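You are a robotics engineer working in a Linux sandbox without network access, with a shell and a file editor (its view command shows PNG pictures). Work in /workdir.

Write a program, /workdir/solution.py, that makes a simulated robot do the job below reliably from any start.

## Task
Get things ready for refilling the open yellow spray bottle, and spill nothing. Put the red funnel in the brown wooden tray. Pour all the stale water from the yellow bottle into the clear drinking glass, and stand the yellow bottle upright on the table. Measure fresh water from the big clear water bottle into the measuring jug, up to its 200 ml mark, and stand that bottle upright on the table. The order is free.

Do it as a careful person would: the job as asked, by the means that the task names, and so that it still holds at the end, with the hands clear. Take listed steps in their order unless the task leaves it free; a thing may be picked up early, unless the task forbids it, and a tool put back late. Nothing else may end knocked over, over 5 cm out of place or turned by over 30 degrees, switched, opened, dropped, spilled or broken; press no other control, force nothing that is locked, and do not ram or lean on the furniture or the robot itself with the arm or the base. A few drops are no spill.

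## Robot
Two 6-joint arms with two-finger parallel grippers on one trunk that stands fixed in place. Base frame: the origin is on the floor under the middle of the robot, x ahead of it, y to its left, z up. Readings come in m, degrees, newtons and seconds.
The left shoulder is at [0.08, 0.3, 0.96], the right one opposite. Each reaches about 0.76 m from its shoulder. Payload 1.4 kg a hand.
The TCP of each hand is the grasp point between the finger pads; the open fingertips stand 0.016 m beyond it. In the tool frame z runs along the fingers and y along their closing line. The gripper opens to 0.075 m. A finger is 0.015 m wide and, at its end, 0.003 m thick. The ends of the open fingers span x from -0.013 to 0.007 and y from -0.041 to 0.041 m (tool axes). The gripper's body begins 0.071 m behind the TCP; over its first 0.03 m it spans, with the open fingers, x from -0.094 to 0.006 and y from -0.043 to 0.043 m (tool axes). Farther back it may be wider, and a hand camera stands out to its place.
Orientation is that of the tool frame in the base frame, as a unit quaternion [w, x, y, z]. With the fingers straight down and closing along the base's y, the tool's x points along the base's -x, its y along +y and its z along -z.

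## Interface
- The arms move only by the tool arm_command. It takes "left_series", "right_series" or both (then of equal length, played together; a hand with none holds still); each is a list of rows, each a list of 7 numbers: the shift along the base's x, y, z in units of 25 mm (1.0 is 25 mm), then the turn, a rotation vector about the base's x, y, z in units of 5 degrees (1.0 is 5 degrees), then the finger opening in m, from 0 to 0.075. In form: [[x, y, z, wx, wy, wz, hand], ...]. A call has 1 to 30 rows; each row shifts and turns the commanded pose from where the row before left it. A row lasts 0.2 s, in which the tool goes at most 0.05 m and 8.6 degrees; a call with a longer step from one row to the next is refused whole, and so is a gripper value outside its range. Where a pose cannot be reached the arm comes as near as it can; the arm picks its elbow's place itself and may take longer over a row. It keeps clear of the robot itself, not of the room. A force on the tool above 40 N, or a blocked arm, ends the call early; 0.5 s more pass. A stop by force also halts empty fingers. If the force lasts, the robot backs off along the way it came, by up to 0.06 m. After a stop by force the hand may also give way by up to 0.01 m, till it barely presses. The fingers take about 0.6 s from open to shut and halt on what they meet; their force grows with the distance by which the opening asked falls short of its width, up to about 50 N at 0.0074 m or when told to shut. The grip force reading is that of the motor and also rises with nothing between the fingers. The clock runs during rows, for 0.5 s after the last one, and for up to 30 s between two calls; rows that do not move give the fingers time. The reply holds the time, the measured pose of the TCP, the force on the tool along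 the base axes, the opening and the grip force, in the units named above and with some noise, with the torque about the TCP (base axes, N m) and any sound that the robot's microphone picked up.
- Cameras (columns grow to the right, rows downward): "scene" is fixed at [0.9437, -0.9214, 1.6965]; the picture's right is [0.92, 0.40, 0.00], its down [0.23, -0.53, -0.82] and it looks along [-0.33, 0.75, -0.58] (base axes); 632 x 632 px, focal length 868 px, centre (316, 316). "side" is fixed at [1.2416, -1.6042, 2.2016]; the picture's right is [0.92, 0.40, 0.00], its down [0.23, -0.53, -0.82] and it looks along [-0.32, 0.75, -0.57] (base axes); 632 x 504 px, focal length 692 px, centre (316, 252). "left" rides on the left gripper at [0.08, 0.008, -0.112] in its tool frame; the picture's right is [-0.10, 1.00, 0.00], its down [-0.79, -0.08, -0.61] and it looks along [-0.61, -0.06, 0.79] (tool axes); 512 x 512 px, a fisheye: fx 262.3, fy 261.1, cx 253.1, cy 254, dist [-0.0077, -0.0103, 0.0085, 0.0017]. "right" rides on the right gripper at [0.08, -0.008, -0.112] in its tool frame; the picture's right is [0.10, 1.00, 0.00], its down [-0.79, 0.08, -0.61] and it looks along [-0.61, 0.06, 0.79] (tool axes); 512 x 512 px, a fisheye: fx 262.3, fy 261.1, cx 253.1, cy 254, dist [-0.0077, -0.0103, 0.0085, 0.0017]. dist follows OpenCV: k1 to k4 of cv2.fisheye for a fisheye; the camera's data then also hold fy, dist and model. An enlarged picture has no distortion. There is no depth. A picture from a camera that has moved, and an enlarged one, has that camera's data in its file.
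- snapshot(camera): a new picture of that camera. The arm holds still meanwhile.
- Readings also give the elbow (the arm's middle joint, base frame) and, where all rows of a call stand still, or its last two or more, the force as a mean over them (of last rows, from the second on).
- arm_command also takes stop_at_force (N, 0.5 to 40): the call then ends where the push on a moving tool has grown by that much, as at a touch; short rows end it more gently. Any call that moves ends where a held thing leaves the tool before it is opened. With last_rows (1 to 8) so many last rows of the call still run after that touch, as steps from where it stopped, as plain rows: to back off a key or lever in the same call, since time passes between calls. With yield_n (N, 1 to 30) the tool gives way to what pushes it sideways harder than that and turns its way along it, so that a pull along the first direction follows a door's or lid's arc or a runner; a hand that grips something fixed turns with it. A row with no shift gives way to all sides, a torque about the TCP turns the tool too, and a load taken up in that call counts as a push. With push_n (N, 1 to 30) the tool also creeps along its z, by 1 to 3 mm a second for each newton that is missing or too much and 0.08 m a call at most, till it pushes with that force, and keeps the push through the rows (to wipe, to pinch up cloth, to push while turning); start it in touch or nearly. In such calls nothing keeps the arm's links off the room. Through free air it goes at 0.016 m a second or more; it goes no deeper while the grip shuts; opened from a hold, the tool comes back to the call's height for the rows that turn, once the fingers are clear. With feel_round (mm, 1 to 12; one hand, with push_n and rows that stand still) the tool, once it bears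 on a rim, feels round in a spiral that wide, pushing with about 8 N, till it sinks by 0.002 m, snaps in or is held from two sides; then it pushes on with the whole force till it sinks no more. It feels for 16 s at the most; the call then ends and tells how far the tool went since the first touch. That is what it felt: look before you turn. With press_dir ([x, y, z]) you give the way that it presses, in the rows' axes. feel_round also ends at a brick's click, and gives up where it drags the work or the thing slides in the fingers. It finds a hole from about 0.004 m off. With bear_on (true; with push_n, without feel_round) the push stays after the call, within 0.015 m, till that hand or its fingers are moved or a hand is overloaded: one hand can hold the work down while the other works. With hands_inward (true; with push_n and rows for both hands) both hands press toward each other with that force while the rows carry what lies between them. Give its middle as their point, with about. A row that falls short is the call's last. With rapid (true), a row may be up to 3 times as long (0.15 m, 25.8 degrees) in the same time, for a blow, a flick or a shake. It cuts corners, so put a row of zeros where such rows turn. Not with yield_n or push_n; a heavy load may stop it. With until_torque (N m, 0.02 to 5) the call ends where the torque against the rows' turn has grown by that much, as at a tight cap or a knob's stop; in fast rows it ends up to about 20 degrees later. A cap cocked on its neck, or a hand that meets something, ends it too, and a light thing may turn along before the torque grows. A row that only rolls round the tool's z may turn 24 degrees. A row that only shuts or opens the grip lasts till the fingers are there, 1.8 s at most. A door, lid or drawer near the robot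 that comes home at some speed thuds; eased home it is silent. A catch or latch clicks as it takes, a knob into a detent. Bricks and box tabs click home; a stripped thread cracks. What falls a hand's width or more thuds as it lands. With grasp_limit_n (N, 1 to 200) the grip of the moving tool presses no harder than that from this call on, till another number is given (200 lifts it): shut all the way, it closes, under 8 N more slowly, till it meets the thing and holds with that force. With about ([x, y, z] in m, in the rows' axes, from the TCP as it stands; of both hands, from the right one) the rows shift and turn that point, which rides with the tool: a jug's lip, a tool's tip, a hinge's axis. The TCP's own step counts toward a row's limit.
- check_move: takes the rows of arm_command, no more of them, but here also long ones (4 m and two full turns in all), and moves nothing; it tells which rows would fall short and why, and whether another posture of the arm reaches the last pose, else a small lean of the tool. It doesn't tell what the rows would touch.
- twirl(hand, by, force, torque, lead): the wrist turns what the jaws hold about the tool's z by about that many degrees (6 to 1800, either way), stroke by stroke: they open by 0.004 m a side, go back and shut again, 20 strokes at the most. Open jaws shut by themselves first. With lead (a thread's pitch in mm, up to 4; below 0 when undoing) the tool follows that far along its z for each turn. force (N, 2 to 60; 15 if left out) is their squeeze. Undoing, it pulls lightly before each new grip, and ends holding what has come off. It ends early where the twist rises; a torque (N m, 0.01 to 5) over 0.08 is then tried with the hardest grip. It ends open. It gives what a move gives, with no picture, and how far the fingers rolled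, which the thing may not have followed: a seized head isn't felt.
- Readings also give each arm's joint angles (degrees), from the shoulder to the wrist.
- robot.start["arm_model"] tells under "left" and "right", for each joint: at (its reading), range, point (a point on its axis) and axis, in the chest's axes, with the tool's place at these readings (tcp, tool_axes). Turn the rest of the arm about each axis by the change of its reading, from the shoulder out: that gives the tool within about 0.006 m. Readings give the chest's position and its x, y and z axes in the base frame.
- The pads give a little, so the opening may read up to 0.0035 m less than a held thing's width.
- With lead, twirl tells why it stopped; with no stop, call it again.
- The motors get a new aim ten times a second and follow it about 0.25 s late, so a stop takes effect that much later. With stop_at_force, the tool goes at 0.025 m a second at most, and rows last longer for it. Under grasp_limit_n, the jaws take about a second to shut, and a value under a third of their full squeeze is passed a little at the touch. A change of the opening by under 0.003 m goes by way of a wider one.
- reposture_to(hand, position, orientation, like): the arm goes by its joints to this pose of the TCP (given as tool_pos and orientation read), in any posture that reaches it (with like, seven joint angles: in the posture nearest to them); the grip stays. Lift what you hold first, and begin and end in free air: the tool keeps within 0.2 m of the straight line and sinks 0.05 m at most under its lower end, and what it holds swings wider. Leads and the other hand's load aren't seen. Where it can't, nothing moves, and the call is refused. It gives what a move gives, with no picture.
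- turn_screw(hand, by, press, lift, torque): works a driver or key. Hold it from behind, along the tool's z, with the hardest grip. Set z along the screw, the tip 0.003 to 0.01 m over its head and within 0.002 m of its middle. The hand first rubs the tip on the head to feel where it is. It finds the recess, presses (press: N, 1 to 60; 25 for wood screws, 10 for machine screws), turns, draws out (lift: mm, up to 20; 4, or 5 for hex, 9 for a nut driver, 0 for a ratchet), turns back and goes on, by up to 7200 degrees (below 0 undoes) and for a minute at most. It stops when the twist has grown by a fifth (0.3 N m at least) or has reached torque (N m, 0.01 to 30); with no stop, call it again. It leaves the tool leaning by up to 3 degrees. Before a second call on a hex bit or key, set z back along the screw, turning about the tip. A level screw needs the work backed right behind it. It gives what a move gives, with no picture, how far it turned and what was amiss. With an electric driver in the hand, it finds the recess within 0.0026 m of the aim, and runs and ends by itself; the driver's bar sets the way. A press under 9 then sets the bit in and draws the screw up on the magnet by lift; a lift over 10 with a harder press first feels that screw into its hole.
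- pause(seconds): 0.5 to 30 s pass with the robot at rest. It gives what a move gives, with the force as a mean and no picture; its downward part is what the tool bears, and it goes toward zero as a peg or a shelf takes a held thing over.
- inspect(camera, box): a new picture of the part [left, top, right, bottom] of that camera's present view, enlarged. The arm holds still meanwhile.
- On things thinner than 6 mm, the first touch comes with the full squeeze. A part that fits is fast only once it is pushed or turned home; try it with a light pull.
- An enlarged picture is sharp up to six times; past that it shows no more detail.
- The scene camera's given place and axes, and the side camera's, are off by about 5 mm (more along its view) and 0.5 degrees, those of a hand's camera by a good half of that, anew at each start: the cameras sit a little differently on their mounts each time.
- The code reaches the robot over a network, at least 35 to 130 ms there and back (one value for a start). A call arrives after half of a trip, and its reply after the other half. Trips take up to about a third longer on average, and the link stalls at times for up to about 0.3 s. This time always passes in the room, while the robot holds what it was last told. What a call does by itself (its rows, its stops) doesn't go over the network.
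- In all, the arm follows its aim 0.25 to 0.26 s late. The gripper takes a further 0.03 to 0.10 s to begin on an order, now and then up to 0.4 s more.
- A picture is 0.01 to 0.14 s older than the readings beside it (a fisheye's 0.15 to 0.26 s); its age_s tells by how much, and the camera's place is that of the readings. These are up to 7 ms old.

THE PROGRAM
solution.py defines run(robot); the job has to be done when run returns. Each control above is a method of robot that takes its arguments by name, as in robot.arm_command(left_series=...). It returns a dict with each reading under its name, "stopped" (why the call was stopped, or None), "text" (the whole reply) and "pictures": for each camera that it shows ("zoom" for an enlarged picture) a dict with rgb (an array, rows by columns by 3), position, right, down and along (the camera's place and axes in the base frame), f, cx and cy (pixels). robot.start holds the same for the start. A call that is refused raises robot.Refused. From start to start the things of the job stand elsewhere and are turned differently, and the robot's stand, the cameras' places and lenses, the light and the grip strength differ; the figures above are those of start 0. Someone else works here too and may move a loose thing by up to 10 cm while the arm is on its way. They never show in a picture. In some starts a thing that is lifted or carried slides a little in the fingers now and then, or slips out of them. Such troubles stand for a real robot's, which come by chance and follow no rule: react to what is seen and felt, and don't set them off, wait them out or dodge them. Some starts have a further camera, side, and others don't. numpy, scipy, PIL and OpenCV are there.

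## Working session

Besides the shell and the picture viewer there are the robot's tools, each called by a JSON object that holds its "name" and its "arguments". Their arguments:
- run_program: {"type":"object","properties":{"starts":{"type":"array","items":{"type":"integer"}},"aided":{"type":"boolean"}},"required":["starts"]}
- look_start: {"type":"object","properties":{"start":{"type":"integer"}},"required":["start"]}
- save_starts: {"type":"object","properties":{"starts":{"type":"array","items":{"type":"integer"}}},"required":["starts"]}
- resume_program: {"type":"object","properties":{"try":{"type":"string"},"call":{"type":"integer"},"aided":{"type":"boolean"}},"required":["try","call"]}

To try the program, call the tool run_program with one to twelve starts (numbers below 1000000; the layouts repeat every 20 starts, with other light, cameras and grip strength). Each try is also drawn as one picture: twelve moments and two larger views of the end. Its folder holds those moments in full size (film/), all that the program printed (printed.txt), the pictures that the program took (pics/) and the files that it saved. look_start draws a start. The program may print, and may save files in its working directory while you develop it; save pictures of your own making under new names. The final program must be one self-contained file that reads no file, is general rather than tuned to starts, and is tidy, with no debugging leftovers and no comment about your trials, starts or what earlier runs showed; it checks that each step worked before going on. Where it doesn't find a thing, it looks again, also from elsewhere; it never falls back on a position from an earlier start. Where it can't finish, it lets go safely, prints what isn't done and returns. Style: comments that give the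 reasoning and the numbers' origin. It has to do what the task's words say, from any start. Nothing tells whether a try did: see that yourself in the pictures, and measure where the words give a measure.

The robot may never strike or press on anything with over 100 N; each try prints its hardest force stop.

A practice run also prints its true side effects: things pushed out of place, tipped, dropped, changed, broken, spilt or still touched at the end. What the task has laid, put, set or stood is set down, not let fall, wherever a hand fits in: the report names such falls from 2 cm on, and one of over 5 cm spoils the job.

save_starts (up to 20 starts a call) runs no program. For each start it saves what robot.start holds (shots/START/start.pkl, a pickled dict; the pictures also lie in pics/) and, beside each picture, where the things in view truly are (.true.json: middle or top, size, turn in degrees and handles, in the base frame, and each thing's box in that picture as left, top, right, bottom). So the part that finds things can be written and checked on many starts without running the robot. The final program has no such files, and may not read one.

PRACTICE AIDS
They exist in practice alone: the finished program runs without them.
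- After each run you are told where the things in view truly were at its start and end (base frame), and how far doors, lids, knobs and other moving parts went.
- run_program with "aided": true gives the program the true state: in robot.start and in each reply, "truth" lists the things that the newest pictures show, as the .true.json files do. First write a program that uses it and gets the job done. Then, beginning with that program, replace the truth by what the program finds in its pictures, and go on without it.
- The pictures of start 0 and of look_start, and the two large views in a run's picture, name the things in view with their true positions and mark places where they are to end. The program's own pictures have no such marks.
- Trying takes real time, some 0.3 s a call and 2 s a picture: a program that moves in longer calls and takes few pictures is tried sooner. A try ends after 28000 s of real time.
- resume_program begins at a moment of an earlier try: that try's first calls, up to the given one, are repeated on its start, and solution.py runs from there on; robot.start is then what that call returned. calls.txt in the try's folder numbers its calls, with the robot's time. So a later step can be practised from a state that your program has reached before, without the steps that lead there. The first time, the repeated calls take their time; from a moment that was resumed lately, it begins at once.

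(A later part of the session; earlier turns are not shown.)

```bash
cd /workdir; cat src/p1_geometry.py src/p2_room.py
```

```text
import copy
import itertools
from types import SimpleNamespace

import cv2
import numpy as np
from scipy.linalg import block_diag
from scipy.spatial import ConvexHull
from scipy.spatial.transform import Rotation

# ---------------------------------------------------------------------------
# Geometry. Lengths are metres, except in the tables of shapes (millimetres).
# ---------------------------------------------------------------------------

UP = np.array([0.0, 0.0, 1.0])
TABLE = 0.75  # height of the table top above the floor
SIGN = {"left": 1.0, "right": -1.0}
OTHER = {"left": "right", "right": "left"}
OPEN = 0.075
rad, deg, norm = np.radians, np.degrees, np.linalg.norm


def unit(v):
    return v / (norm(v, axis=-1, keepdims=True) + 1e-12)


def turn(rotation_vector):
    return Rotation.from_rotvec(rotation_vector).as_matrix()


def rotvec(R):
    return Rotation.from_matrix(R).as_rotvec()


def inverse(R):
    return np.swapaxes(R, -1, -2)


def about(axis, angle):
    """Rotation matrices about coordinate axis 0, 1 or 2."""
    angle = np.asarray(angle, float)
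    R = np.zeros(angle.shape + (3, 3))
    i, j = (axis + 1) % 3, (axis + 2) % 3
    R[..., axis, axis] = 1
    R[..., i, i] = R[..., j, j] = np.cos(angle)
    R[..., j, i] = np.sin(angle)
    R[..., i, j] = -np.sin(angle)
    return R


def heading(azimuth):
    return about(2, azimuth)[..., 0]


def combinations(*values):
    """Every combination of the values, as one flat array for each argument."""
    return [a.ravel() for a in np.meshgrid(*values, indexing="ij")]


class Pose:
    """A place p and an orientation R; both may be stacks of many."""

    def __init__(self, p, R=np.eye(3)):
        self.p, self.R = np.array(p, float), np.array(R, float)

    def __matmul__(self, other):
        return Pose(self.p + (self.R @ other.p[..., None])[..., 0], self.R @ other.R)

    def __getitem__(self, index):
        return Pose(self.p[index], self.R[index])

    def inv(self):
        return Pose(-(inverse(self.R) @ self.p[..., None])[..., 0], inverse(self.R))

    def shifted(self, shift):
        return Pose(self.p + shift, self.R)

    def carry(self, points):
        return self.p[..., None, :] + points @ inverse(self.R)

    def nudge(self, step):
        self.p, self.R = self.p + step[:3], turn(step[3:]) @ self.R

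    def put(self, pose):
        self.p, self.R = pose.p.copy(), pose.R.copy()

    def tilt(self):
        return np.arccos(np.clip(self.R[..., 2, 2], -1, 1))


# The arm, from robot.start["arm_model"]. The joints are: turn, shoulder, elbow,
# wrist pitch, wrist yaw and roll; at zero the arm points straight up.
SHOULDER = np.array([0.02, 0, 0])
UPPER_ARM = np.array([0, 0, 0.264])
FOREARM = np.array([-0.06, 0, 0.245])
WRIST = np.array([0, 0, 0.074])
TOOL = np.array([0.044, 0, 0.1663])
BASE = {side: np.array([0.06, 0.3 * sign, 0.96]) for side, sign in SIGN.items()}
# The joints' ranges, drawn in where the arm would be straight (elbow 14), the
# wrist singular (yaw 90) or the hand behind the robot.
LOW = rad([-125, -80, 20, -88, -86, -118])
HIGH = rad([125, 118, 175, 88, 86, 118])


def links(side, q):
    """Poses of the upper arm, the forearm, the wrist, the yaw link and the tool."""
    turned = about(2, q[..., 0])
    upper, fore, wrist = (turned @ about(1, q[..., 1:k].sum(-1)) for k in (2, 3, 4))
    yawed = wrist @ about(0, q[..., 4])
    rolled = yawed @ about(2, q[..., 5])
    steps = [turned @ SHOULDER, upper @ UPPER_ARM, fore @ FOREARM, wrist @ WRIST, rolled @ TOOL]
    places = BASE[side] + np.cumsum(steps, 0)
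    return [Pose(p, R) for p, R in zip(places, (upper, fore, wrist, yawed, rolled))]


def forward(side, q):
    return links(side, q)[-1]


def solve(side, tool):
    """Joint angles for tool poses, elbow up; NaN where out of reach."""
    w = tool.p - tool.R @ TOOL - BASE[side]
    azimuth = np.arctan2(w[..., 1], w[..., 0])
    R = about(2, -azimuth) @ tool.R
    pitch = (np.arctan2(R[..., 0, 2], R[..., 2, 2]) + 0.5) % (2 * np.pi) - 0.5
    yaw = np.arcsin(np.clip(-R[..., 1, 2], -1, 1))
    roll = np.arctan2(R[..., 1, 0], R[..., 1, 1])
    out = np.hypot(w[..., 0], w[..., 1]) - SHOULDER[0] - WRIST[2] * np.sin(pitch)
    up = w[..., 2] - WRIST[2] * np.cos(pitch)
    a, b = norm(UPPER_ARM), norm(FOREARM)
    cos = (out**2 + up**2 - a * a - b * b) / (2 * a * b)
    bend = np.where(np.abs(cos) <= 1, np.arccos(np.clip(cos, -1, 1)), np.nan)
    shoulder = np.arctan2(out, up) - np.arctan2(b * np.sin(bend), a + b * np.cos(bend))
    elbow = bend + np.arctan2(-FOREARM[0], FOREARM[2])
    return np.stack([azimuth, shoulder, elbow, pitch - shoulder - elbow, yaw, roll], -1)


def leeway(q):
    """How far the joints are from the ends of their ranges, in radians."""
    return np.nan_to_num(np.minimum(q - LOW, HIGH - q).min(-1), nan=-1)


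def pointing(azimuth, dip):
    """Tool orientation with the fingers toward azimuth, dipped under the level."""
    return about(2, azimuth) @ about(1, np.pi / 2 + dip)


# ---------------------------------------------------------------------------
# The shapes of the things, measured from enlarged pictures of them.
# ---------------------------------------------------------------------------

EDGE, RIDGE = 0, 1  # an outline shows as a step in colour, a clear rim as a bright line


def facing(points, tangents, eye, outward):
    """Normals of a curve that lie across the line of sight."""
    n = unit(np.cross(tangents, points - eye))
    return n * np.sign((n * outward).sum(-1, keepdims=True) + 1e-12)


def circle(z, r, eye, gap):
    spokes = heading(np.linspace(-np.pi, np.pi, max(12, int(2 * np.pi * r / gap)), endpoint=False))
    points = spokes * r + UP * z
    return points, facing(points, np.cross(UP, spokes), eye, spokes)


def segment(a, b, eye, outward, gap):
    n = int(norm(b - a) / gap) + 1
    points = a + (b - a) * ((np.arange(n) + 0.5) / n)[:, None]
    return points, facing(points, b - a, eye, outward)


class Lathe:
    """A body of revolution, given as (height, radius) pairs."""

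    def __init__(self, profile, rim=False):
        self.z, self.r = np.array(profile, float).T / 1000
        self.height, self.rim = self.z[-1], rim

    def radius(self, z):
        return np.interp(z, self.z, self.r)

    def outline(self, eye, gap):
        """Points of the silhouette seen from eye, their normals and their kinds."""
        away, azimuth = np.hypot(eye[0], eye[1]) + 1e-9, np.arctan2(eye[1], eye[0])
        lean = np.arctan2(-np.diff(self.r), np.diff(self.z))
        length = np.append(0, np.cumsum(np.hypot(np.diff(self.r), np.diff(self.z))))
        s = np.arange(gap / 2, length[-1], gap)
        z, r, a = np.interp(s, length, self.z), np.interp(s, length, self.r), lean[np.searchsorted(length, s) - 1]
        cos = (r - np.tan(a) * (eye[2] - z)) / away  # where the line of sight grazes the wall
        k = np.abs(cos) < 1
        parts = [(z[k], r[k], sign * np.arccos(cos[k]), a[k]) for sign in (1, -1)]
        bounds = np.r_[-np.pi / 2, lean, np.pi / 2]
        for z, r, below, above in zip(self.z, self.r, bounds[:-1], bounds[1:]):  # and its corners
            if above > below:
                psi = np.linspace(-np.pi, np.pi, max(12, int(2 * np.pi * r / gap)), endpoint=False)
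                a = np.arctan((r - away * np.cos(psi)) / (eye[2] - z + 1e-9))
                k = (a > below) & (a < above)
                parts.append((np.full(k.sum(), z), np.full(k.sum(), r), psi[k], a[k]))
        z, r, psi, a = (column[:, None] for column in np.concatenate(parts, 1))
        spokes = heading(psi[:, 0] + azimuth)
        points, normals = spokes * r + UP * z, spokes * np.cos(a) + UP * np.sin(a)
        levels, sight = np.linspace(0, self.height, 40), points - eye
        passing = eye[:2] + sight[:, None, :2] * ((levels - eye[2]) / (sight[:, 2:] + 1e-9))[..., None]
        k = (norm(passing, axis=-1) > self.radius(levels) - 0.0005).all(1)  # not hidden by the body
        pieces = [(points[k], normals[k], EDGE)]
        if self.rim:
            pieces.append((*circle(self.height - 0.001, self.r[-1] - 0.0012, eye, gap), RIDGE))
        return pieces

    def balls(self):
        """Spheres (x, y, z, radius) that fill it: a row along the axis and a ring at the foot."""
        z = np.linspace(0.75 * self.r.max(), self.height - self.r[-1] / 2, int(self.height / 0.022))
        ring = heading(rad(np.arange(0, 360, 60))) * (self.radius(0.012) - 0.014) + UP * 0.014
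        return np.vstack([np.c_[0 * z, 0 * z, z, self.radius(z)], np.c_[ring, np.full(6, 0.015)]])


class Jug(Lathe):
    """The rim bulges by 12 mm to a spout; the handle is a flat rod, 11 by 18 mm, across from it."""

    def outline(self, eye, gap):
        (points, normals, _), (rim, across, _) = super().outline(eye, gap)
        from_spout = np.abs(np.arctan2(rim[:, 1], -rim[:, 0]))
        rim = rim + unit(rim * [1, 1, 0]) * 0.012 * np.exp(-(from_spout[:, None] / rad(20)) ** 1.6)
        round_part = (points[:, 2] < 0.11) | (points[:, 0] > -0.045)
        pieces = [(points[round_part], normals[round_part], EDGE), (rim, across, RIDGE)]
        side = unit(np.cross(UP, eye - (0.094, 0, 0)))
        for out in (side, -side):
            edge = out * norm(side * (0.0055, 0.009, 0))
            pieces.append((*segment(edge + (0.093, 0, 0.035), edge + (0.095, 0, 0.115), eye, out, gap), EDGE))
        return pieces


class Hull:
    """A convex body, given as boxes (x range, y range, heights) that it wraps."""

    def __init__(self, *boxes):
        self.corners = np.array([c for box in boxes for c in itertools.product(*box)], float) / 1000
        self.hull, self.height = ConvexHull(self.corners), self.corners[:, 2].max()

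    def outline(self, eye, gap):
        front = self.hull.equations @ np.append(eye, 1) > 0
        pieces = []
        for face, k in itertools.product(np.flatnonzero(front), range(3)):
            if not front[self.hull.neighbors[face, k]]:
                a, b = self.corners[np.delete(self.hull.simplices[face], k)]
                pieces.append((*segment(a, b, eye, a - self.corners.mean(0), 2 * gap), EDGE))
        return pieces


class Fingers:
    """The two edges of each open finger that its hand's camera sees, in the tool frame."""

    EDGES = np.array([[(-9.1, 37.3, 10), (-34.3, 37.3, -28)], [(3.5, 42.1, 8), (11.3, 47.3, -36)]]) / 1000

    def outline(self, eye, gap):
        pieces = []
        for mirror, (a, b) in itertools.product(((1, 1, 1), (1, -1, 1)), self.EDGES):
            outward = ((a + b) / 2 - self.EDGES.mean((0, 1))) * mirror
            pieces.append((*segment(a * mirror, b * mirror, eye, outward, gap / 2), EDGE))
        return pieces


SHAPES = {
    "fingers": Fingers(),
    "funnel": Lathe([(0, 40), (2, 39), (4, 36.8), (10, 35), (16, 32), (22, 28), (28, 22.3), (33, 16.2),
                     (37, 10.7), (41, 7.3), (50, 6), (63.5, 4.6)]),
    "yellow bottle": Lathe([(0, 29), (3, 34.5), (8, 38.5), (16, 40.3), (28, 39.8), (45, 37.8), (70, 33.5),
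                            (100, 27.3), (118, 23), (128, 19.5), (134, 15), (138, 12.3), (154, 12.3)]),
    "big bottle": Lathe([(0, 25), (4, 31), (12, 36.3), (25, 39), (135, 39), (155, 38.2), (170, 36.8),
                         (180, 34.9), (190, 33.7), (200, 34.4), (212, 36.1), (228, 37.8), (245, 37.4),
                         (260, 34.2), (275, 27.5), (286, 20.4), (294, 14), (316, 12.5)]),
    "glass": Lathe([(0, 35), (92, 39.5)], rim=True),
    "jug": Jug([(0, 49.7), (145, 60)], rim=True),
    "tray": Hull([(-158, 158), (-107, 107), [0]], [(-159, 159), (-110, 110), [46]], [(-160, 160), (-45, 45), [62]]),
    "beam": Hull([(-77.6, 162.5), (-432, 432), (794, 857)]),  # the robot's own cross beam
}
TRAY_FLOOR = 0.009
TRAY_INSIDE = np.array([0.144, 0.094])  # half length and half width


class Thing(Pose):
    """A shape in a pose: the origin is the middle of its foot, a jug's handle is along x."""

    def __init__(self, name, p, R=np.eye(3)):
        super().__init__(p, R)
        self.name, self.shape = name, SHAPES[name]

    def at(self, pose):
        moved = copy.copy(self)
        moved.put(pose)
        return moved

    def balls(self):
        balls = self.shape.balls()
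        return self.carry(balls[:, :3]), balls[:, 3]

    def contour(self, eye, gap=0.005):
        pieces = self.shape.outline((eye - self.p) @ self.R, gap)
        points, normals = (np.vstack([piece[k] for piece in pieces]) for k in (0, 1))
        kinds = np.concatenate([np.full(len(piece[0]), piece[2]) for piece in pieces])
        return self.carry(points), normals @ self.R.T, kinds


# ---------------------------------------------------------------------------
# Keeping clear: the arms as spheres (x, y, z, radius), the room as posts and boxes.
# ---------------------------------------------------------------------------


def row(a, b, count, radius):
    return [(*p, radius) for p in np.linspace(a, b, count)]


UPPER_BALLS = np.array(row((0, 0, 30), (0, 0, 264), 6, 43)) / 1000
FORE_BALLS = np.array([(-25, 0, 0, 46)] + row((-60, 0, 40), (-60, 0, 205), 5, 42)) / 1000
WRIST_BALLS = np.array([(0, -12, 0, 42), (0, 12, 0, 42), (0, -15, 30, 33), (0, 15, 30, 33), (-60, 0, 70, 46)]) / 1000
PALM_BALLS = np.array(row((-44, 0, -170), (-44, 0, -115), 3, 32)
                      + [(x, y, -92, 24) for x in (-15, -72) for y in (-24, 24)]
                      + row((12, 0, -122), (60, 0, -122), 3, 12) + [(88, 0, -124, 19)]) / 1000  # with the camera
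FINGER_BALLS = np.array([(0, 2, 10, 7), (0, 4, -4, 9), (0, 6, -21, 12), (1, 8, -41, 14), (2, 10, -62, 15),
                         (-12, 3, -5, 8), (-22, 5, -22, 12), (-34, 7, -40, 14), (-25, 9, -60, 16),
                         (-52, 8, -61, 16), (-78, 4, -75, 16)]) / 1000
# Where the parts lie in the list that body() makes.
UPPER, FORE, HAND, CAMERA, FINGERS, LOAD = (slice(0, 6), slice(6, 17), slice(17, 50), slice(24, 28),
                                            slice(28, 50), slice(50, None))

# Posts (x, y, radius, height) that hold each thing, in its own frame.
POSTS = {
    "funnel": [(0, 0, 45, 15), (0, 0, 32, 32), (0, 0, 12, 64)],
    "yellow bottle": [(0, 0, 41, 65), (0, 0, 34, 100), (0, 0, 27, 130), (0, 0, 14, 154)],
    "big bottle": [(0, 0, 39, 265), (0, 0, 30, 290), (0, 0, 15, 316)],
    "glass": [(0, 0, 40, 92)],
    "jug": [(0, 0, 60, 145), (-57, 0, 17, 145), (70, 0, 13, 137), (90, 0, 12, 135)],
}
TRAY_WALLS = [((0, sign * 0.102, 0), (0.16, 0.008, 0.052)) for sign in (1, -1)] + \
             [((sign * 0.152, 0, 0), (0.008, 0.11, 0.062)) for sign in (1, -1)]
CLUTTER = 0.04  # whatever else lies on the table is lower than this
CELL = 0.01  # of the map of the table, which begins at MAP_CORNER
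MAP_CORNER, MAP_SIZE = np.array([0.0, -0.7]), (100, 150)


def body(side, q, opening=OPEN, load=None):
    """Centres and radii of the spheres of an arm, and of the thing that it holds."""
    finger = FINGER_BALLS + [0, opening / 2, 0, 0]
    hand = [PALM_BALLS, finger, finger * [1, -1, 1, 1]]
    if load is not None:
        hand.append(np.column_stack(load.balls()))
    upper, fore, wrist, _, tool = links(side, q)
    parts = ((upper, UPPER_BALLS), (fore, FORE_BALLS), (wrist, WRIST_BALLS), (tool, np.vstack(hand)))
    centres = np.concatenate([link.carry(balls[:, :3]) for link, balls in parts], -2)
    return centres.astype(np.float32), np.concatenate([balls[:, 3] for _, balls in parts]).astype(np.float32)


def from_posts(points, posts):
    x, y, radius, top = np.float32(posts).T
    beside = np.sqrt((points[..., :1] - x) ** 2 + (points[..., 1:2] - y) ** 2) - radius
    return np.sqrt((np.maximum(beside, 0) ** 2 + np.maximum(points[..., 2:] - top, 0) ** 2).min(-1))


def from_box(points, centre, half):
    return norm(np.maximum(np.abs(points - np.float32(centre)) - np.float32(half), 0), axis=-1)


def between(a, a_radii, b, b_radii):
    """For each sphere of a, the gap to the nearest sphere of b."""
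    squares = (a * a).sum(-1)[..., None] + (b * b).sum(-1)[..., None, :] - 2 * a @ inverse(b)
    return (np.sqrt(np.maximum(squares, 0)) - b_radii).min(-1) - a_radii


def joined(parts):
    """Several sets of spheres as one."""
    return np.vstack([part[0] for part in parts]), np.concatenate([part[1] for part in parts])


def in_sight(eye, points, centres, radii):
    """Which points are not hidden from the eye by the spheres."""
    centres, sight = centres - eye, points - eye
    along = unit(sight) @ centres.T
    nearest = np.clip(along, 0, norm(sight, axis=-1, keepdims=True))
    return ((centres**2).sum(-1) - 2 * nearest * along + nearest**2 > radii**2).all(-1)


def posts_of(thing):
    if thing.tilt() > rad(15):  # it has fallen over
        centres, radii = thing.balls()
        return np.c_[centres[:, :2], radii, centres[:, 2] + radii]
    posts = np.array(POSTS[thing.name]) / 1000
    centres = thing.carry(posts[:, :3] * [1, 1, 0])
    return np.c_[centres[:, :2], posts[:, 2], thing.p[2] + posts[:, 3]]


class Room:
    """What is known to stand about, and how near a posture comes to it."""

    def __init__(self):
        self.things = {}  # those that stand free, by name
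        self.missing = set()  # the names of those that are not where they were last seen
        self.arms = {}  # the spheres of each arm as it stands
        self.wall = None  # (normal, offset) of the wall behind the table
        self.open_table = np.ones(MAP_SIZE, np.float32)  # each cell's distance from clutter

    def copy(self):
        other = copy.copy(self)
        other.things, other.arms = dict(self.things), dict(self.arms)
        return other

    def gap(self, side, q, opening=OPEN, load=None, target=None, landing=False):
        """The least gap of each posture; negative where it touches or can't be taken.

        The fingers may come near the target; a landing load may come near the table.
        """
        q = np.asarray(q)
        flat = q.reshape(-1, 6)
        gaps = np.full(len(flat), -1.0)
        possible = np.flatnonzero(leeway(flat) > rad(1))
        for start in range(0, len(possible), 1000):
            some = possible[start:start + 1000]
            gaps[some] = self._gap(side, flat[some], opening, load, target, landing)
        return gaps.reshape(q.shape[:-1])

    def _gap(self, side, q, opening, load, target, landing):
        c, r = body(side, q, opening, load)
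        cell = np.clip(((c[..., :2] - MAP_CORNER) / CELL).astype(int), 0, np.subtract(MAP_SIZE, 1))
        height = c[..., 2] - TABLE
        d = np.minimum(height, np.hypot(self.open_table[cell[..., 0], cell[..., 1]], np.maximum(height - CLUTTER, 0)))
        if landing:
            d[:, LOAD] = d[:, FINGERS] = 1
        d = np.minimum(d, from_box(c, (0.0425, 0, 0.825), (0.12, 0.432, 0.032)))  # the beam
        d = np.minimum(d, from_posts(c, [(-0.04, 0, 0.035, 2)]))  # the mast on it
        for name, thing in self.things.items():
            if name == "tray":
                inside = np.float32((c - thing.p) @ thing.R)
                near = np.min([from_box(inside, *wall) for wall in TRAY_WALLS], 0)
            elif load is None or name != load.name:
                near = from_posts(c, posts_of(thing))
            else:
                continue
            if name == target:
                near[:, FINGERS] = 1
            d = np.minimum(d, near)
        if self.wall is not None:  # tall things stand along the wall, up to 0.11 m out and 0.22 m high
            d = np.minimum(d, self.wall[1] - c @ self.wall[0] - np.interp(height, (0.24, 0.32), (0.11, 0.03)))
        d = (d - r).min(1)
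        # The robot keeps clear of itself by its own model, so these need no further margin.
        own = [between(c[:, 12:], r[12:], c[:, :4], r[:4]),
               between(c[:, CAMERA], r[CAMERA], c[:, FORE], r[FORE]),
               from_posts(c[:, 12:], [(*BASE[side][:2], 0.045, 1.0)]) - r[12:]]
        d = np.minimum(d, np.hstack(own).min(1) + 0.015)
        if load is not None:
            d = np.minimum(d, between(c[:, LOAD], r[LOAD], c[:, :17], r[:17]).min(1))
        if OTHER[side] in self.arms:
            d = np.minimum(d, between(c, r, *self.arms[OTHER[side]]).min(1) - 0.01)
        # The rows are tool poses; they name one posture only with the wrist in front of the shoulder.
        wrist = links(side, q)[3].p - BASE[side]
        ahead = (wrist * heading(q[:, 0])).sum(-1) > 0.08
        return np.where(ahead & (q[:, 1:4].sum(1) > 0), d, -1)


TRAVEL = np.array([0.45, 0.45, 0.4, 0.3, 0.22, 0.16])  # how far a radian of each joint moves the hand


def travel(a, b):
    return norm((b - a) * TRAVEL, axis=-1)


def route(room, side, start, goal, opening=OPEN, load=None, most_tilt=np.pi):
    """Postures that lead from start to goal in straight lines of the joints, or None.

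    The margin grows with the way from either end, up to the widest for which a way is found.
    """
    ends = room.gap(side, [start, goal], opening, load)
    rng = np.random.default_rng(0)

    def free(a, b):
        """The free part of the line from a to b, and whether that is all of it."""
        q = np.linspace(a, b, int(travel(a, b) / 0.012) + 2)
        need = np.minimum(ends[0] + 0.15 * travel(q, start), ends[1] + 0.15 * travel(q, goal)) - 0.003
        good = room.gap(side, q, opening, load) >= np.minimum(need, margin)
        if load is not None:
            good &= (forward(side, q) @ load).tilt() <= most_tilt
        return q[:len(q) if good.all() else good.argmin()], good.all()

    def grow(tree, aim):
        nearest = int(travel(np.array([q for q, _ in tree]), aim).argmin())
        q, arrived = free(tree[nearest][0], aim)
        if len(q) > 1:
            tree.append((q[-1] if arrived else q[max(1, 3 * len(q) // 4 - 1)], nearest))
        return len(q) > 1, arrived

    def branch(tree):
        index = len(tree) - 1
        while index >= 0:
            q, index = tree[index]
            yield q

    def shorten(path):
        for _ in range(50):
            if len(path) > 2:
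                i, j = sorted(rng.choice(len(path) - 1, 2, replace=False))
                a = path[i] + (path[i + 1] - path[i]) * rng.random() ** 2
                b = path[j + 1] + (path[j] - path[j + 1]) * rng.random() ** 2
                if free(a, b)[1]:
                    path = path[:i + 1] + [a, b] + path[j + 1:]
        kept, i = [start], 0
        while i < len(path) - 1:
            i = next(j for j in range(len(path) - 1, i, -1) if j == i + 1 or free(path[i], path[j])[1])
            kept.append(path[i])
        return kept

    if ends[1] <= 0:
        return None
    for margin, attempts in ((0.05, 150), (0.035, 300), (0.022, 600), (0.012, 1200)):
        if free(start, goal)[1]:
            return [start, goal]
        trees = [(start, -1)], [(goal, -1)]
        for attempt in range(attempts):  # two trees that grow toward each other (RRT-connect)
            one, two = trees[attempt % 2], trees[1 - attempt % 2]
            aim = start + (goal - start) * rng.uniform(-0.1, 1.1) + rng.normal(size=6) * rng.uniform(0.15, 0.8)
            if grow(one, np.clip(aim, LOW + 0.1, HIGH - 0.1))[0] and grow(two, one[-1][0])[1]:
                return shorten(list(branch(trees[0]))[::-1] + list(branch(trees[1]))[1:])
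    return None
```

```bash
cd /workdir; cat src/p3_plans.py src/p4_vision.py
```

```text
# ---------------------------------------------------------------------------
# Plans: how to take a thing so that it can also be poured or put down.
# ---------------------------------------------------------------------------

# height: of the grip on the thing; seat: where that point of its axis lies in the tool frame;
# dips: of the fingers under the level; standoff: the length of the straight way in.
GRIPS = {
    "funnel": SimpleNamespace(height=0.053, seat=(-0.002, 0, 0.004), dips=(25, 30, 35, 40, 50, 60, 75),
                              standoff=0.06, opening=0.05, width=0.0146, rise=0.06),
    # Low enough on the cone, and flat enough, for the mouth to stand clear of the fingers.
    "yellow bottle": SimpleNamespace(height=0.095, seat=(-0.004, 0, -0.004), dips=(15, 20, 25, 30),
                                     standoff=0.075, opening=OPEN, width=0.06, rise=0.06),
    # Only its waist fits between the jaws, and only with the fingers nearly level.
    "big bottle": SimpleNamespace(height=0.191, seat=(-0.005, 0, -0.008), dips=(0, 8, 16, 24),
                                  standoff=0.08, opening=OPEN, width=0.062, rise=0.06),
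}
# tilts: from before the water reaches the lip to the most that is needed; above: the lip's
# height over the rim at those tilts; short: how far the lip stays short of the middle.
POURS = {
    "yellow bottle": SimpleNamespace(into="glass", tilts=rad([65, 80, 95, 108, 120, 130]), short=0.012,
                                     above=[0.085, 0.06, 0.042, 0.032, 0.025, 0.022]),
    "big bottle": SimpleNamespace(into="jug", tilts=rad([55, 68, 80, 89, 98]), short=0.015,
                                  above=[0.13, 0.085, 0.056, 0.046, 0.04]),
}
# Parked, a hand is above all things, hides none from the room's cameras, and overlooks the table itself.
PARK = {side: rad([12 * sign, -36, 98, 67, 5 * sign, 45 * sign]) for side, sign in SIGN.items()}
AZIMUTHS = rad(np.arange(-180, 180, 7.5))


def merit(gaps, q):
    """How good paths are (last axis: along the path): wide gaps, and joints far from their ends.

    The readings are off by up to 15 mm and 6 degrees, so more than twice that gains nothing.
    """
    gap, spare = gaps.min(-1), deg(leeway(q).min(-1))
    value = -np.exp(-gap / 0.012) - 0.6 * np.exp(-spare / 4)
    return np.where((gap > 0.006) & (spare > 2.5), value, -np.inf)


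def in_hand(name, dip):
    """The pose of a thing in the tool frame when it is gripped with that dip."""
    grip, R = GRIPS[name], pointing(0, dip).T
    return Thing(name, grip.seat - R @ UP * grip.height, R)


def way_in(name, tool):
    """The direction in which the hand comes: level onto a bottle, along the fingers onto the funnel."""
    return tool.R[..., 2] if name == "funnel" else unit(tool.R[..., 2] * [1, 1, 0])


def landings(room, side, load, places, turns):
    """Rate standing the load on each place, turned by each angle; the same as picking it up there."""
    grip = GRIPS[load.name]
    tool = Pose(places, turns) @ load.inv()
    steps = np.linspace(0, 1, 4)[:, None]
    tools = Pose(tool.p[:, None], tool.R[:, None])
    back = solve(side, tools.shifted(-way_in(load.name, tool)[:, None] * steps * grip.standoff))
    up = solve(side, tools.shifted(UP * steps * grip.rise))
    q = np.concatenate([back, up], 1)
    gaps = np.full(q.shape[:2], -1.0)
    k = leeway(q).min(1) > 0
    rest = room.copy()
    rest.things.pop(load.name, None)
    gaps[k] = np.hstack([rest.gap(side, back[k], grip.opening),
                         rest.gap(side, up[k], grip.width, load, landing=True)])
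    return merit(gaps, q), q


def pour_path(load, receiver, azimuth, spin, extra, tilts):
    """Tool poses that tip the load toward azimuth with its lip over the receiver."""
    pour, shape = POURS[load.name], load.shape
    azimuth, spin, extra = (np.asarray(a)[..., None] for a in (azimuth, spin, extra))
    height = receiver.shape.height + np.interp(tilts, pour.tilts, pour.above) + extra
    lip = receiver.p + UP * height[..., None] - heading(azimuth) * pour.short
    R = about(2, azimuth) @ about(1, tilts)
    return Pose(lip - R @ [shape.r[-1], 0, shape.height], R @ about(2, spin)) @ load.inv()


def pours(room, side, load):
    """The ways to pour with the load as it is held, best first."""
    pour, grip = POURS[load.name], GRIPS[load.name]
    azimuth, spin, extra = combinations(AZIMUTHS, AZIMUTHS, (0, 0.015, 0.03))
    tools = pour_path(load, room.things[pour.into], azimuth, spin, extra, pour.tilts)
    q = solve(side, tools)
    # Weight that twists about the closing line is held by friction alone, across it by the pads' shape.
    lever = np.cross((tools @ load).R[..., 2], UP)
    twist = np.abs((lever * tools.R[..., 1]).sum(-1)).max(-1)
    k = np.flatnonzero((leeway(q).min(1) > rad(2.5)) & (np.abs(np.diff(q, axis=1)).max((1, 2)) < 0.7))
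    value = merit(room.gap(side, q[k], grip.width, load), q[k]) - 4 * extra[k]
    value -= (0.8 if load.name == "big bottle" else 0.15) * twist[k] ** 2
    order = np.argsort(-value)[:np.isfinite(value).sum()]
    return [SimpleNamespace(value=value[i], q=q[k[i]], style=(azimuth[k[i]], spin[k[i]], extra[k[i]])) for i in order[:300]]


def best_places(value, q, places, turns):
    order = np.argsort(-value)[:np.isfinite(value).sum()]
    return [SimpleNamespace(value=value[i], q=q[i], pose=Pose(places[i], turns[i])) for i in order[:300]]


def table_places(room, side, load, home):
    """The ways to stand the load on the table, best first: where it stood, and turned as it was."""
    away, toward, twist = combinations((0, 0.03, 0.07, 0.12), AZIMUTHS[::4], rad([0, -15, 15, -40, 40]))
    places, turns = home.p + heading(toward) * away[:, None], about(2, twist) @ home.R
    value, q = landings(room, side, load, places, turns)
    return best_places(np.where((away > 0) | (toward == toward[0]), value - 8 * away - np.abs(twist), -np.inf), q, places, turns)


def tray_places(room, side, load, home=None):
    """The ways to put the load down in the tray, best first."""
    tray = room.things["tray"]
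    reach = TRAY_INSIDE - load.shape.r.max() - 0.016
    x, y, azimuth, lean = combinations(np.linspace(-1, 1, 7) * reach[0], np.linspace(-1, 1, 4) * reach[1],
                                       AZIMUTHS[12:37], rad([0, 10, 20]))
    # Leaning the load lets a steep grip reach farther; its low edge then lands first.
    z = TRAY_FLOOR + load.shape.r.max() * np.sin(lean)
    places = tray.carry(np.c_[x, y, z])
    turns = about(2, azimuth) @ about(1, -lean)
    value, q = landings(room, side, load, places, turns)
    return best_places(value - 1.2 * lean, q, places, turns)


def plans(room, name):
    """The ways to take a thing and use it, best first."""
    found = []
    for side, dip in itertools.product(SIGN, rad(GRIPS[name].dips)):
        free = room.copy()
        free.arms = {OTHER[side]: body(OTHER[side], PARK[OTHER[side]])}
        load = in_hand(name, dip)
        value, q = landings(free, side, load, np.tile(room.things[name].p, (len(AZIMUTHS), 1)), about(2, AZIMUTHS))
        if not np.isfinite(value).any():
            continue
        uses = pours(free, side, load) if name in POURS else tray_places(free, side, load)
        if not uses:
            continue
        begins = np.array([use.q[0] for use in uses])
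        for i in np.flatnonzero(np.isfinite(value)):
            total = value[i] + np.array([use.value for use in uses]) - 0.15 * travel(q[i, -1], begins)
            found.append(SimpleNamespace(value=total.max() - 0.15 * dip * (name in POURS) - 0.05 * abs(q[i, 0, 4]),
                                         side=side, load=load, azimuth=AZIMUTHS[i], dip=dip, q=q[i],
                                         use=uses[total.argmax()]))
    return sorted(found, key=lambda plan: -plan.value)


# ---------------------------------------------------------------------------
# Seeing: the known outlines are laid over the pictures and drawn onto their edges.
# ---------------------------------------------------------------------------

# Pictures are used as log brightness, yellowness and redness. The last two ignore shadows,
# and on the pine table a clear thing shows as a patch of little yellowness.
CHANNEL_WEIGHT = np.float32([1, 2, 1.5])
TINTS = {"funnel": (0, 0, 2.5), "yellow bottle": (0, 2.5, -2.5), "glass": (0, -5, 0), "jug": (0, -5, 0),
         "big bottle": (0, -5, 0), "tray": (0, 0, 5), "beam": (-2, 0, 0), "fingers": (-2, 0, 0)}


def camera_pose(picture):
    u, _, vt = np.linalg.svd(np.array([picture["right"], picture["down"], picture["along"]]).T)
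    return Pose(picture["position"], u @ vt)


class View:
    """A picture, the pose of its camera, and the spheres of the arms that may hide things in it."""

    def __init__(self, name, picture, camera, screens):
        self.name, self.lens, self.camera, self.screens = name, picture, camera, screens
        self.fisheye = picture.get("model") == "fisheye"
        log = np.log(cv2.GaussianBlur(picture["rgb"].astype(np.float32), (0, 0), 0.8) + 12)
        red, green, blue = log[..., 0], log[..., 1], log[..., 2]
        self.channels = np.dstack([log.mean(2), (red + green) / 2 - blue, red - green])
        self.maps = {}

    def project(self, points):
        d, lens = (points - self.camera.p) @ self.camera.R, self.lens
        if self.fisheye:
            r = np.hypot(d[..., :1], d[..., 1:2]) + 1e-12
            angle = np.arctan2(r, d[..., 2:])
            scale = angle * np.polyval([*lens["dist"][::-1], 1], angle**2) / r
        else:
            scale = 1 / np.maximum(d[..., 2:], 1e-3)
        return d[..., :2] * scale * (lens["f"], lens.get("fy", lens["f"])) + (lens["cx"], lens["cy"])

    def sample(self, points):
        u = self.project(points).astype(np.float32)
        return cv2.remap(self.channels, u[..., 0], u[..., 1], cv2.INTER_LINEAR, borderMode=cv2.BORDER_REPLICATE)

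    def frames(self, points):
        """Which points lie in the picture (a fisheye's round picture ends 62 degrees off its axis)."""
        u, size = self.project(points), self.channels.shape[1::-1]
        return ((u > 3) & (u < np.subtract(size, 4))).all(-1) & (unit(points - self.camera.p) @ self.camera.R[:, 2] > 0.47)

    def sees(self, points):
        return self.frames(points) & in_sight(self.camera.p, points, *self.screens)

    def pixel(self, points):
        """The size of a pixel at these points."""
        sight = points - self.camera.p
        slant = 1 if self.fisheye else np.abs(unit(sight) @ self.camera.R[:, 2]) ** 1.5
        return norm(sight, axis=-1) / self.lens["f"] * slant

    def edges(self, thing, reach):
        """For each visible point of the outline, the offsets and strengths of the edges near it."""
        points, normals, kinds = thing.contour(self.camera.p)
        seen = self.sees(points)
        if seen.sum() < 6:
            return None
        points, normals, kinds = points[seen], normals[seen], kinds[seen]
        pixel = np.maximum(self.pixel(points), 0.0004)
        n = int(min(reach / np.median(pixel), 40)) + 4
        offsets = np.arange(-n, n + 1) * pixel[:, None]
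        strip = self.sample(points[:, None] + offsets[..., None] * normals[:, None])
        step, ridge = np.zeros_like(strip), np.zeros(strip.shape[:2])
        step[:, 1:-1] = strip[:, :-2] - strip[:, 2:]
        edge = norm(step * CHANNEL_WEIGHT, axis=-1) + 0.4 * np.clip(step @ TINTS[thing.name], -0.3, 0.6)
        w, white = int(np.clip(round(0.002 / np.median(pixel)), 2, 4)), strip @ (1, -0.7, 0)
        before, after = white[:, :-2 * w], white[:, 2 * w:]
        ridge[:, w:-w] = 2 * white[:, w:-w] - np.maximum(before, after) - (before + after) / 2
        answer = np.maximum(np.where(kinds[:, None] == RIDGE, ridge, edge), 0)
        peak = np.zeros(answer.shape, bool)
        peak[:, 1:-1] = (answer[:, 1:-1] > answer[:, :-2]) & (answer[:, 1:-1] >= answer[:, 2:])
        rows, best = np.arange(len(points))[:, None], np.clip(np.argsort(-answer * peak, 1)[:, :6], 1, 2 * n - 1)
        a, b, c = (answer[rows, best + k] for k in (-1, 0, 1))
        offset = (best - n + np.clip((a - c) / (2 * (a - 2 * b + c) - 1e-9), -0.5, 0.5)) * pixel[:, None]
        strength = peak[rows, best] * b**2 / (b**2 + 0.12**2)
        return SimpleNamespace(points=points, normals=normals, pixel=pixel, offset=offset, strength=strength,
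                               share=seen.mean())

    def agreement(self, thing, tolerance=0.001):
        """The share of the visible outline that lies on edges, and the share that is visible."""
        e = self.edges(thing, 3 * tolerance)
        if e is None:
            return 0.0, 0.0
        near = np.exp(-0.5 * (e.offset / np.hypot(e.pixel, tolerance)[:, None]) ** 2)
        return (e.strength * near).max(1).mean(), e.share

    def blurred(self, blur):
        """Maps of the edges in eight directions, and the channels, spread by so many pixels."""
        if blur not in self.maps:
            smooth = cv2.GaussianBlur(self.channels, (0, 0), blur * 0.3) * CHANNEL_WEIGHT * max(1, blur / 2) / 4
            gx, gy = cv2.Sobel(smooth, -1, 1, 0), cv2.Sobel(smooth, -1, 0, 1)
            xx, yy, xy = (gx * gx).sum(2), (gy * gy).sum(2), (gx * gy).sum(2)
            disc = cv2.getStructuringElement(cv2.MORPH_ELLIPSE, (2 * round(blur * 0.7) + 1,) * 2)
            maps = []
            for a in np.arange(8) * np.pi / 4:
                e = np.maximum((xx - yy) * float(np.cos(a)) + 2 * xy * float(np.sin(a)) - 0.3 * (xx + yy), 0)
                maps.append(cv2.GaussianBlur(cv2.dilate(e / (e + 0.1**2), disc), (0, 0), blur / 2))
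            self.maps[blur] = np.array(maps), cv2.GaussianBlur(self.channels, (0, 0), blur / 2)
        return self.maps[blur]

    def evidence(self, name, points, normals, kinds, tolerance):
        """A coarse rating of many outlines at once (first axis), point by point."""
        pixel = np.median(self.pixel(points[len(points) // 2]))
        edges, channels = self.blurred(int(np.clip(round(tolerance / pixel), 1, 12)))
        u = self.project(points)
        out = self.project(points + normals * (0.003 + tolerance)) - u
        along = self.project(points + np.cross(normals, points - self.camera.p) * 0.001) - u
        direction = np.round(np.arctan2(along[..., 1], along[..., 0]) * 8 / np.pi + 4).astype(int) % 8

        def cell(v):
            v = np.clip(v + 0.5, 0, np.subtract(channels.shape[1::-1], 1)).astype(int)
            return v[..., 1], v[..., 0]

        tint, edge = channels @ np.float32(TINTS[name]), edges[(direction, *cell(u))]
        contrast = np.clip(tint[cell(u - out)] - tint[cell(u + out)], -0.5, 1)
        return np.where(kinds == RIDGE, edge, (edge + contrast) / 2)


def fit(pairs, slack, reach):
    """Move the poses in slack so that the outlines of (view, thing) pairs come onto edges.

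    slack gives each pose's six uncertainties (0 holds it fast), or their covariance; reach is how far
    off the outlines may be. Every point is drawn to all edges near it, ever more choosily.
    Returns the information matrix: how firmly the edges hold the poses.
    """
    poses = list(slack)
    prior = block_diag(*(np.diag(np.square(s)) if np.ndim(s) == 1 else s for s in slack.values()))
    moved, firmness = np.zeros(len(prior)), np.zeros_like(prior)
    for reach in np.maximum(reach / np.array([1, 2, 4]), 0.002):
        rows, found = [], []
        for view, thing in pairs:
            e = view.edges(thing, 1.5 * reach)
            if e is not None:
                signs = [(pose is thing) - (pose is view.camera) for pose in poses]
                rows.append(np.hstack([sign * np.c_[e.normals, np.cross(e.points - pose.p, e.normals)]
                                       for sign, pose in zip(signs, poses)]))
                found.append(e)
        if not rows:
            break
        J, step = np.vstack(rows), np.zeros(len(prior))
        pixel, offset, strength = (np.concatenate([getattr(e, k) for e in found]) for k in ("pixel", "offset", "strength"))
        for spread in np.geomspace(0.6 * reach, max(0.12 * reach, 0.0004), 7):
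            tolerance = np.hypot(spread, 0.8 * pixel)
            pull = strength * np.exp(-0.5 * ((offset - (J @ step)[:, None]) / tolerance[:, None]) ** 2)
            total = pull.sum(1) + 1e-9
            weight = total / (total + 0.2) / (2 * tolerance) ** 2
            firmness = J.T @ (J * weight[:, None])
            step = np.linalg.solve(prior @ firmness + np.eye(len(prior)),
                                   prior @ J.T @ (weight * (pull * offset).sum(1) / total) - moved)
        moved += step
        for pose, part in zip(poses, step.reshape(-1, 6)):
            pose.nudge(part)
    return firmness


def aim(view, things, span, rolls=(0,)):
    """Search the camera's pointing error, up to span radians, and turn the camera by it."""
    eye, steps = view.camera.p, np.linspace(-span, span, 25)
    errors = np.stack(combinations(steps, steps, rolls), -1)
    turns, score, weight = turn(errors @ view.camera.R.T), 0, 0
    for thing in things:
        points, normals, kinds = thing.contour(eye, 0.01)
        k = view.sees(points)
        if k.sum() > 5:
            shifted = eye + (points[k] - eye) @ turns
            e = view.evidence(thing.name, shifted, normals[k] @ turns, kinds[k], 0.06 * span * norm(points[k].mean(0) - eye))
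            score = score + np.where(view.frames(shifted), e, 0.15).sum(1) / k.sum() ** 0.5
            weight += k.sum() ** 0.5
    if weight:
        view.camera.R = turns[np.argmax(score / weight - 0.03 * ((errors / span) ** 2).sum(1))] @ view.camera.R


def agreement(views, thing, tolerance=0.001):
    """The views' agreement with a pose, weighed by how much each sees; and the most that one sees."""
    rating, share = np.array([view.agreement(thing, tolerance) for view in views]).T
    return (rating @ share + 0.03) / (share.sum() + 0.1), share.max()


def candidates(views, name, centre, half, count):
    """The likeliest poses of a thing that stands within a level rectangle."""
    step, yaws = (0.016, rad(np.arange(0, 180, 7.5))) if name == "tray" else (0.008, [0.0])
    axes = [np.arange(c - h, c + h, step) for c, h in zip(centre, half)]
    places = np.dstack([*np.meshgrid(*axes, indexing="ij"), np.full([len(a) for a in axes], centre[2])])
    score = np.zeros((len(yaws),) + places.shape[:2], np.float32)
    tiles = itertools.product(*(np.array_split(np.arange(len(a)), int(len(a) / 16) + 1) for a in axes))
    for (i, j), view in itertools.product(list(tiles), views):  # within a tile the outline hardly changes
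        tile = places[np.ix_(i, j)].reshape(-1, 1, 3)
        for k, yaw in enumerate(yaws):
            thing = Thing(name, tile.mean((0, 1)), about(2, yaw))
            points, normals, kinds = thing.contour(view.camera.p, 0.016 if name == "tray" else 0.01)
            points = points + tile - thing.p
            seen = view.frames(points)
            if seen.any():
                e = view.evidence(name, points, normals, kinds, 0.6 * step)
                score[k][np.ix_(i, j)] += np.where(seen, e, 0.12).mean(1).reshape(len(i), len(j))
    best, found = score.max(0), []
    for _ in range(count):
        i, j = np.unravel_index(best.argmax(), best.shape)
        found.append(Thing(name, places[i, j], about(2, yaws[score[:, i, j].argmax()])))
        found[-1].score = best[i, j] / len(views)
        best[norm(places - places[i, j], axis=-1) < 3 * step] = -1
    return found
```

```bash
cd /workdir; cat src/p5_arm.py
```

```text
# ---------------------------------------------------------------------------
# Moving an arm. Postures here are true ones; the motors read them less an offset.
# ---------------------------------------------------------------------------


class Trouble(Exception):
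    """A step did not work out; the job may be tried again from where things stand."""


class Moved(Trouble):
    """A thing is no longer where the plan had it."""


class Dropped(Trouble):
    """The held thing has left the fingers."""

    def __init__(self, arm):
        super().__init__(f"the {arm.load.name} has slipped out of the fingers")
        self.arm, self.thing = arm, arm.held


class Arm:
    def __init__(self, robot, side):
        self.robot, self.side = robot, side
        self.opening, self.load = OPEN, None
        self.offset = np.zeros(6)  # true less read angles, from the hand camera's pictures
        self.sighted = None  # the readings at which the offset was found
        self.trim = np.zeros(6)  # what the soft joints must be told beyond where they are to go
        self.note(robot.start)
        self.told = self.read  # the posture last commanded
        seen = forward(side, self.read).inv() @ camera_pose(robot.start["pictures"][side])
        self.mount = Pose((0.08, 0.008 * SIGN[side], -0.112), seen.R)

    def note(self, reply):
        """Keep the readings; their seven angles hold one idle joint and are mirrored on the left."""
        a, mirror = rad(reply[self.side + "_joint angles"]), -SIGN[self.side]
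        self.read = np.array([mirror * a[0], a[1], a[3], a[4], mirror * (a[5] - np.pi / 2), mirror * a[6]])
        self.width = reply[self.side + "_gripper_width"]
        self.time = reply["time"]

    @property
    def posture(self):
        return self.read + self.offset

    @property
    def tool(self):
        return forward(self.side, self.posture)

    @property
    def held(self):
        return self.load.at(self.tool @ self.load)

    def balls(self):
        return body(self.side, self.posture, self.width, self.load)

    def play(self, postures):
        """Command these motor postures, one for each row."""
        poses = forward(self.side, np.vstack([self.told, postures]))
        turns = deg(rotvec(poses.R[1:] @ inverse(poses.R[:-1])))
        rows = np.c_[np.diff(poses.p, axis=0) / 0.025, turns / 5, np.full(len(turns), self.opening)]
        reply = self.robot.arm_command(**{self.side + "_series": rows.tolist()})
        self.note(reply)
        self.told = postures[-1]
        if reply["stopped"]:
            self.note(self.robot.pause(seconds=1))
            self.told, self.trim = self.read, np.zeros(6)
        if self.load is not None and self.width < GRIPS[self.load.name].width / 3:
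            dropped, self.load = Dropped(self), None
            raise dropped
        if reply["stopped"]:
            raise Trouble(f"the {self.side} arm was stopped: {reply['stopped']}")

    def glide(self, goal, pace=1.0, rest=0):
        """Go to a posture in a straight line of the joints, easing in and out so that water stays calm."""
        start = self.told
        end = np.clip(goal - self.offset + self.trim, LOW + 0.005, HIGH - 0.005)
        poses = forward(self.side, np.linspace(start, end, 21))
        shift = norm(np.diff(poses.p, axis=0), axis=1).max() * 20
        swing = max(norm(rotvec(poses.R[1:] @ inverse(poses.R[:-1])), axis=1).max() * 20, np.abs(end - start).max())
        rows = np.pi / 2 * max(shift / 0.045, swing / rad(8)) / pace  # a row may go 0.05 m and 8.6 degrees
        calls = int(rows / 26) + 1
        ease = (1 - np.cos(np.linspace(0, np.pi, int(rows / calls) + 2)[1:])) / 2
        for k in range(calls):
            shares = (k + np.append(ease, np.ones(rest * (k == calls - 1)))) / calls
            self.play(start + (end - start) * shares[:, None])

    def step(self, goal, pace=0.5):
        """Go to a posture near by, and learn from what is left over for the next step."""
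        self.glide(goal, pace, rest=1)
        self.trim = np.clip(self.trim + 0.7 * (goal - self.posture), -rad(4), rad(4))

    def settle(self, goal, within=0.0015):
        for _ in range(4):
            self.step(goal)
            left = forward(self.side, goal).inv() @ self.tool
            if norm(left.p) < within and norm(rotvec(left.R)) < within * 10:
                return

    def reach(self, tool):
        """The posture for a tool pose."""
        q = solve(self.side, tool)
        if leeway(q - self.offset).min() < -rad(1):
            raise Trouble(f"a pose is out of the {self.side} arm's reach")
        return q

    def slide(self, goal, stride=0.02):
        """Take the tool to a pose along a straight line, in strides that correct one another."""
        start = self.tool
        for share in np.linspace(0, 1, int(norm(goal.p - start.p) / stride) + 2)[1:]:
            R = turn(rotvec(goal.R @ start.R.T) * share) @ start.R
            self.step(self.reach(Pose(start.p + (goal.p - start.p) * share, R)))

    def lower(self, goal):
        """Go down toward a pose, and a little beyond it, till the load stands and the hand sinks no more."""
        lags = []
        for height in np.arange(self.tool.p[2] - goal.p[2] - 0.004, -0.024, -0.004):
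            self.glide(self.reach(goal.shifted(UP * height)), rest=1)
            lags.append(self.tool.p[2] - goal.p[2] - height)
            if lags[-1] > lags[0] + 0.005 and lags[-1] > lags[-2] + 0.0025:
                return

    def grip(self, opening):
        self.opening = opening
        self.play(np.tile(self.told, (5, 1)))
```

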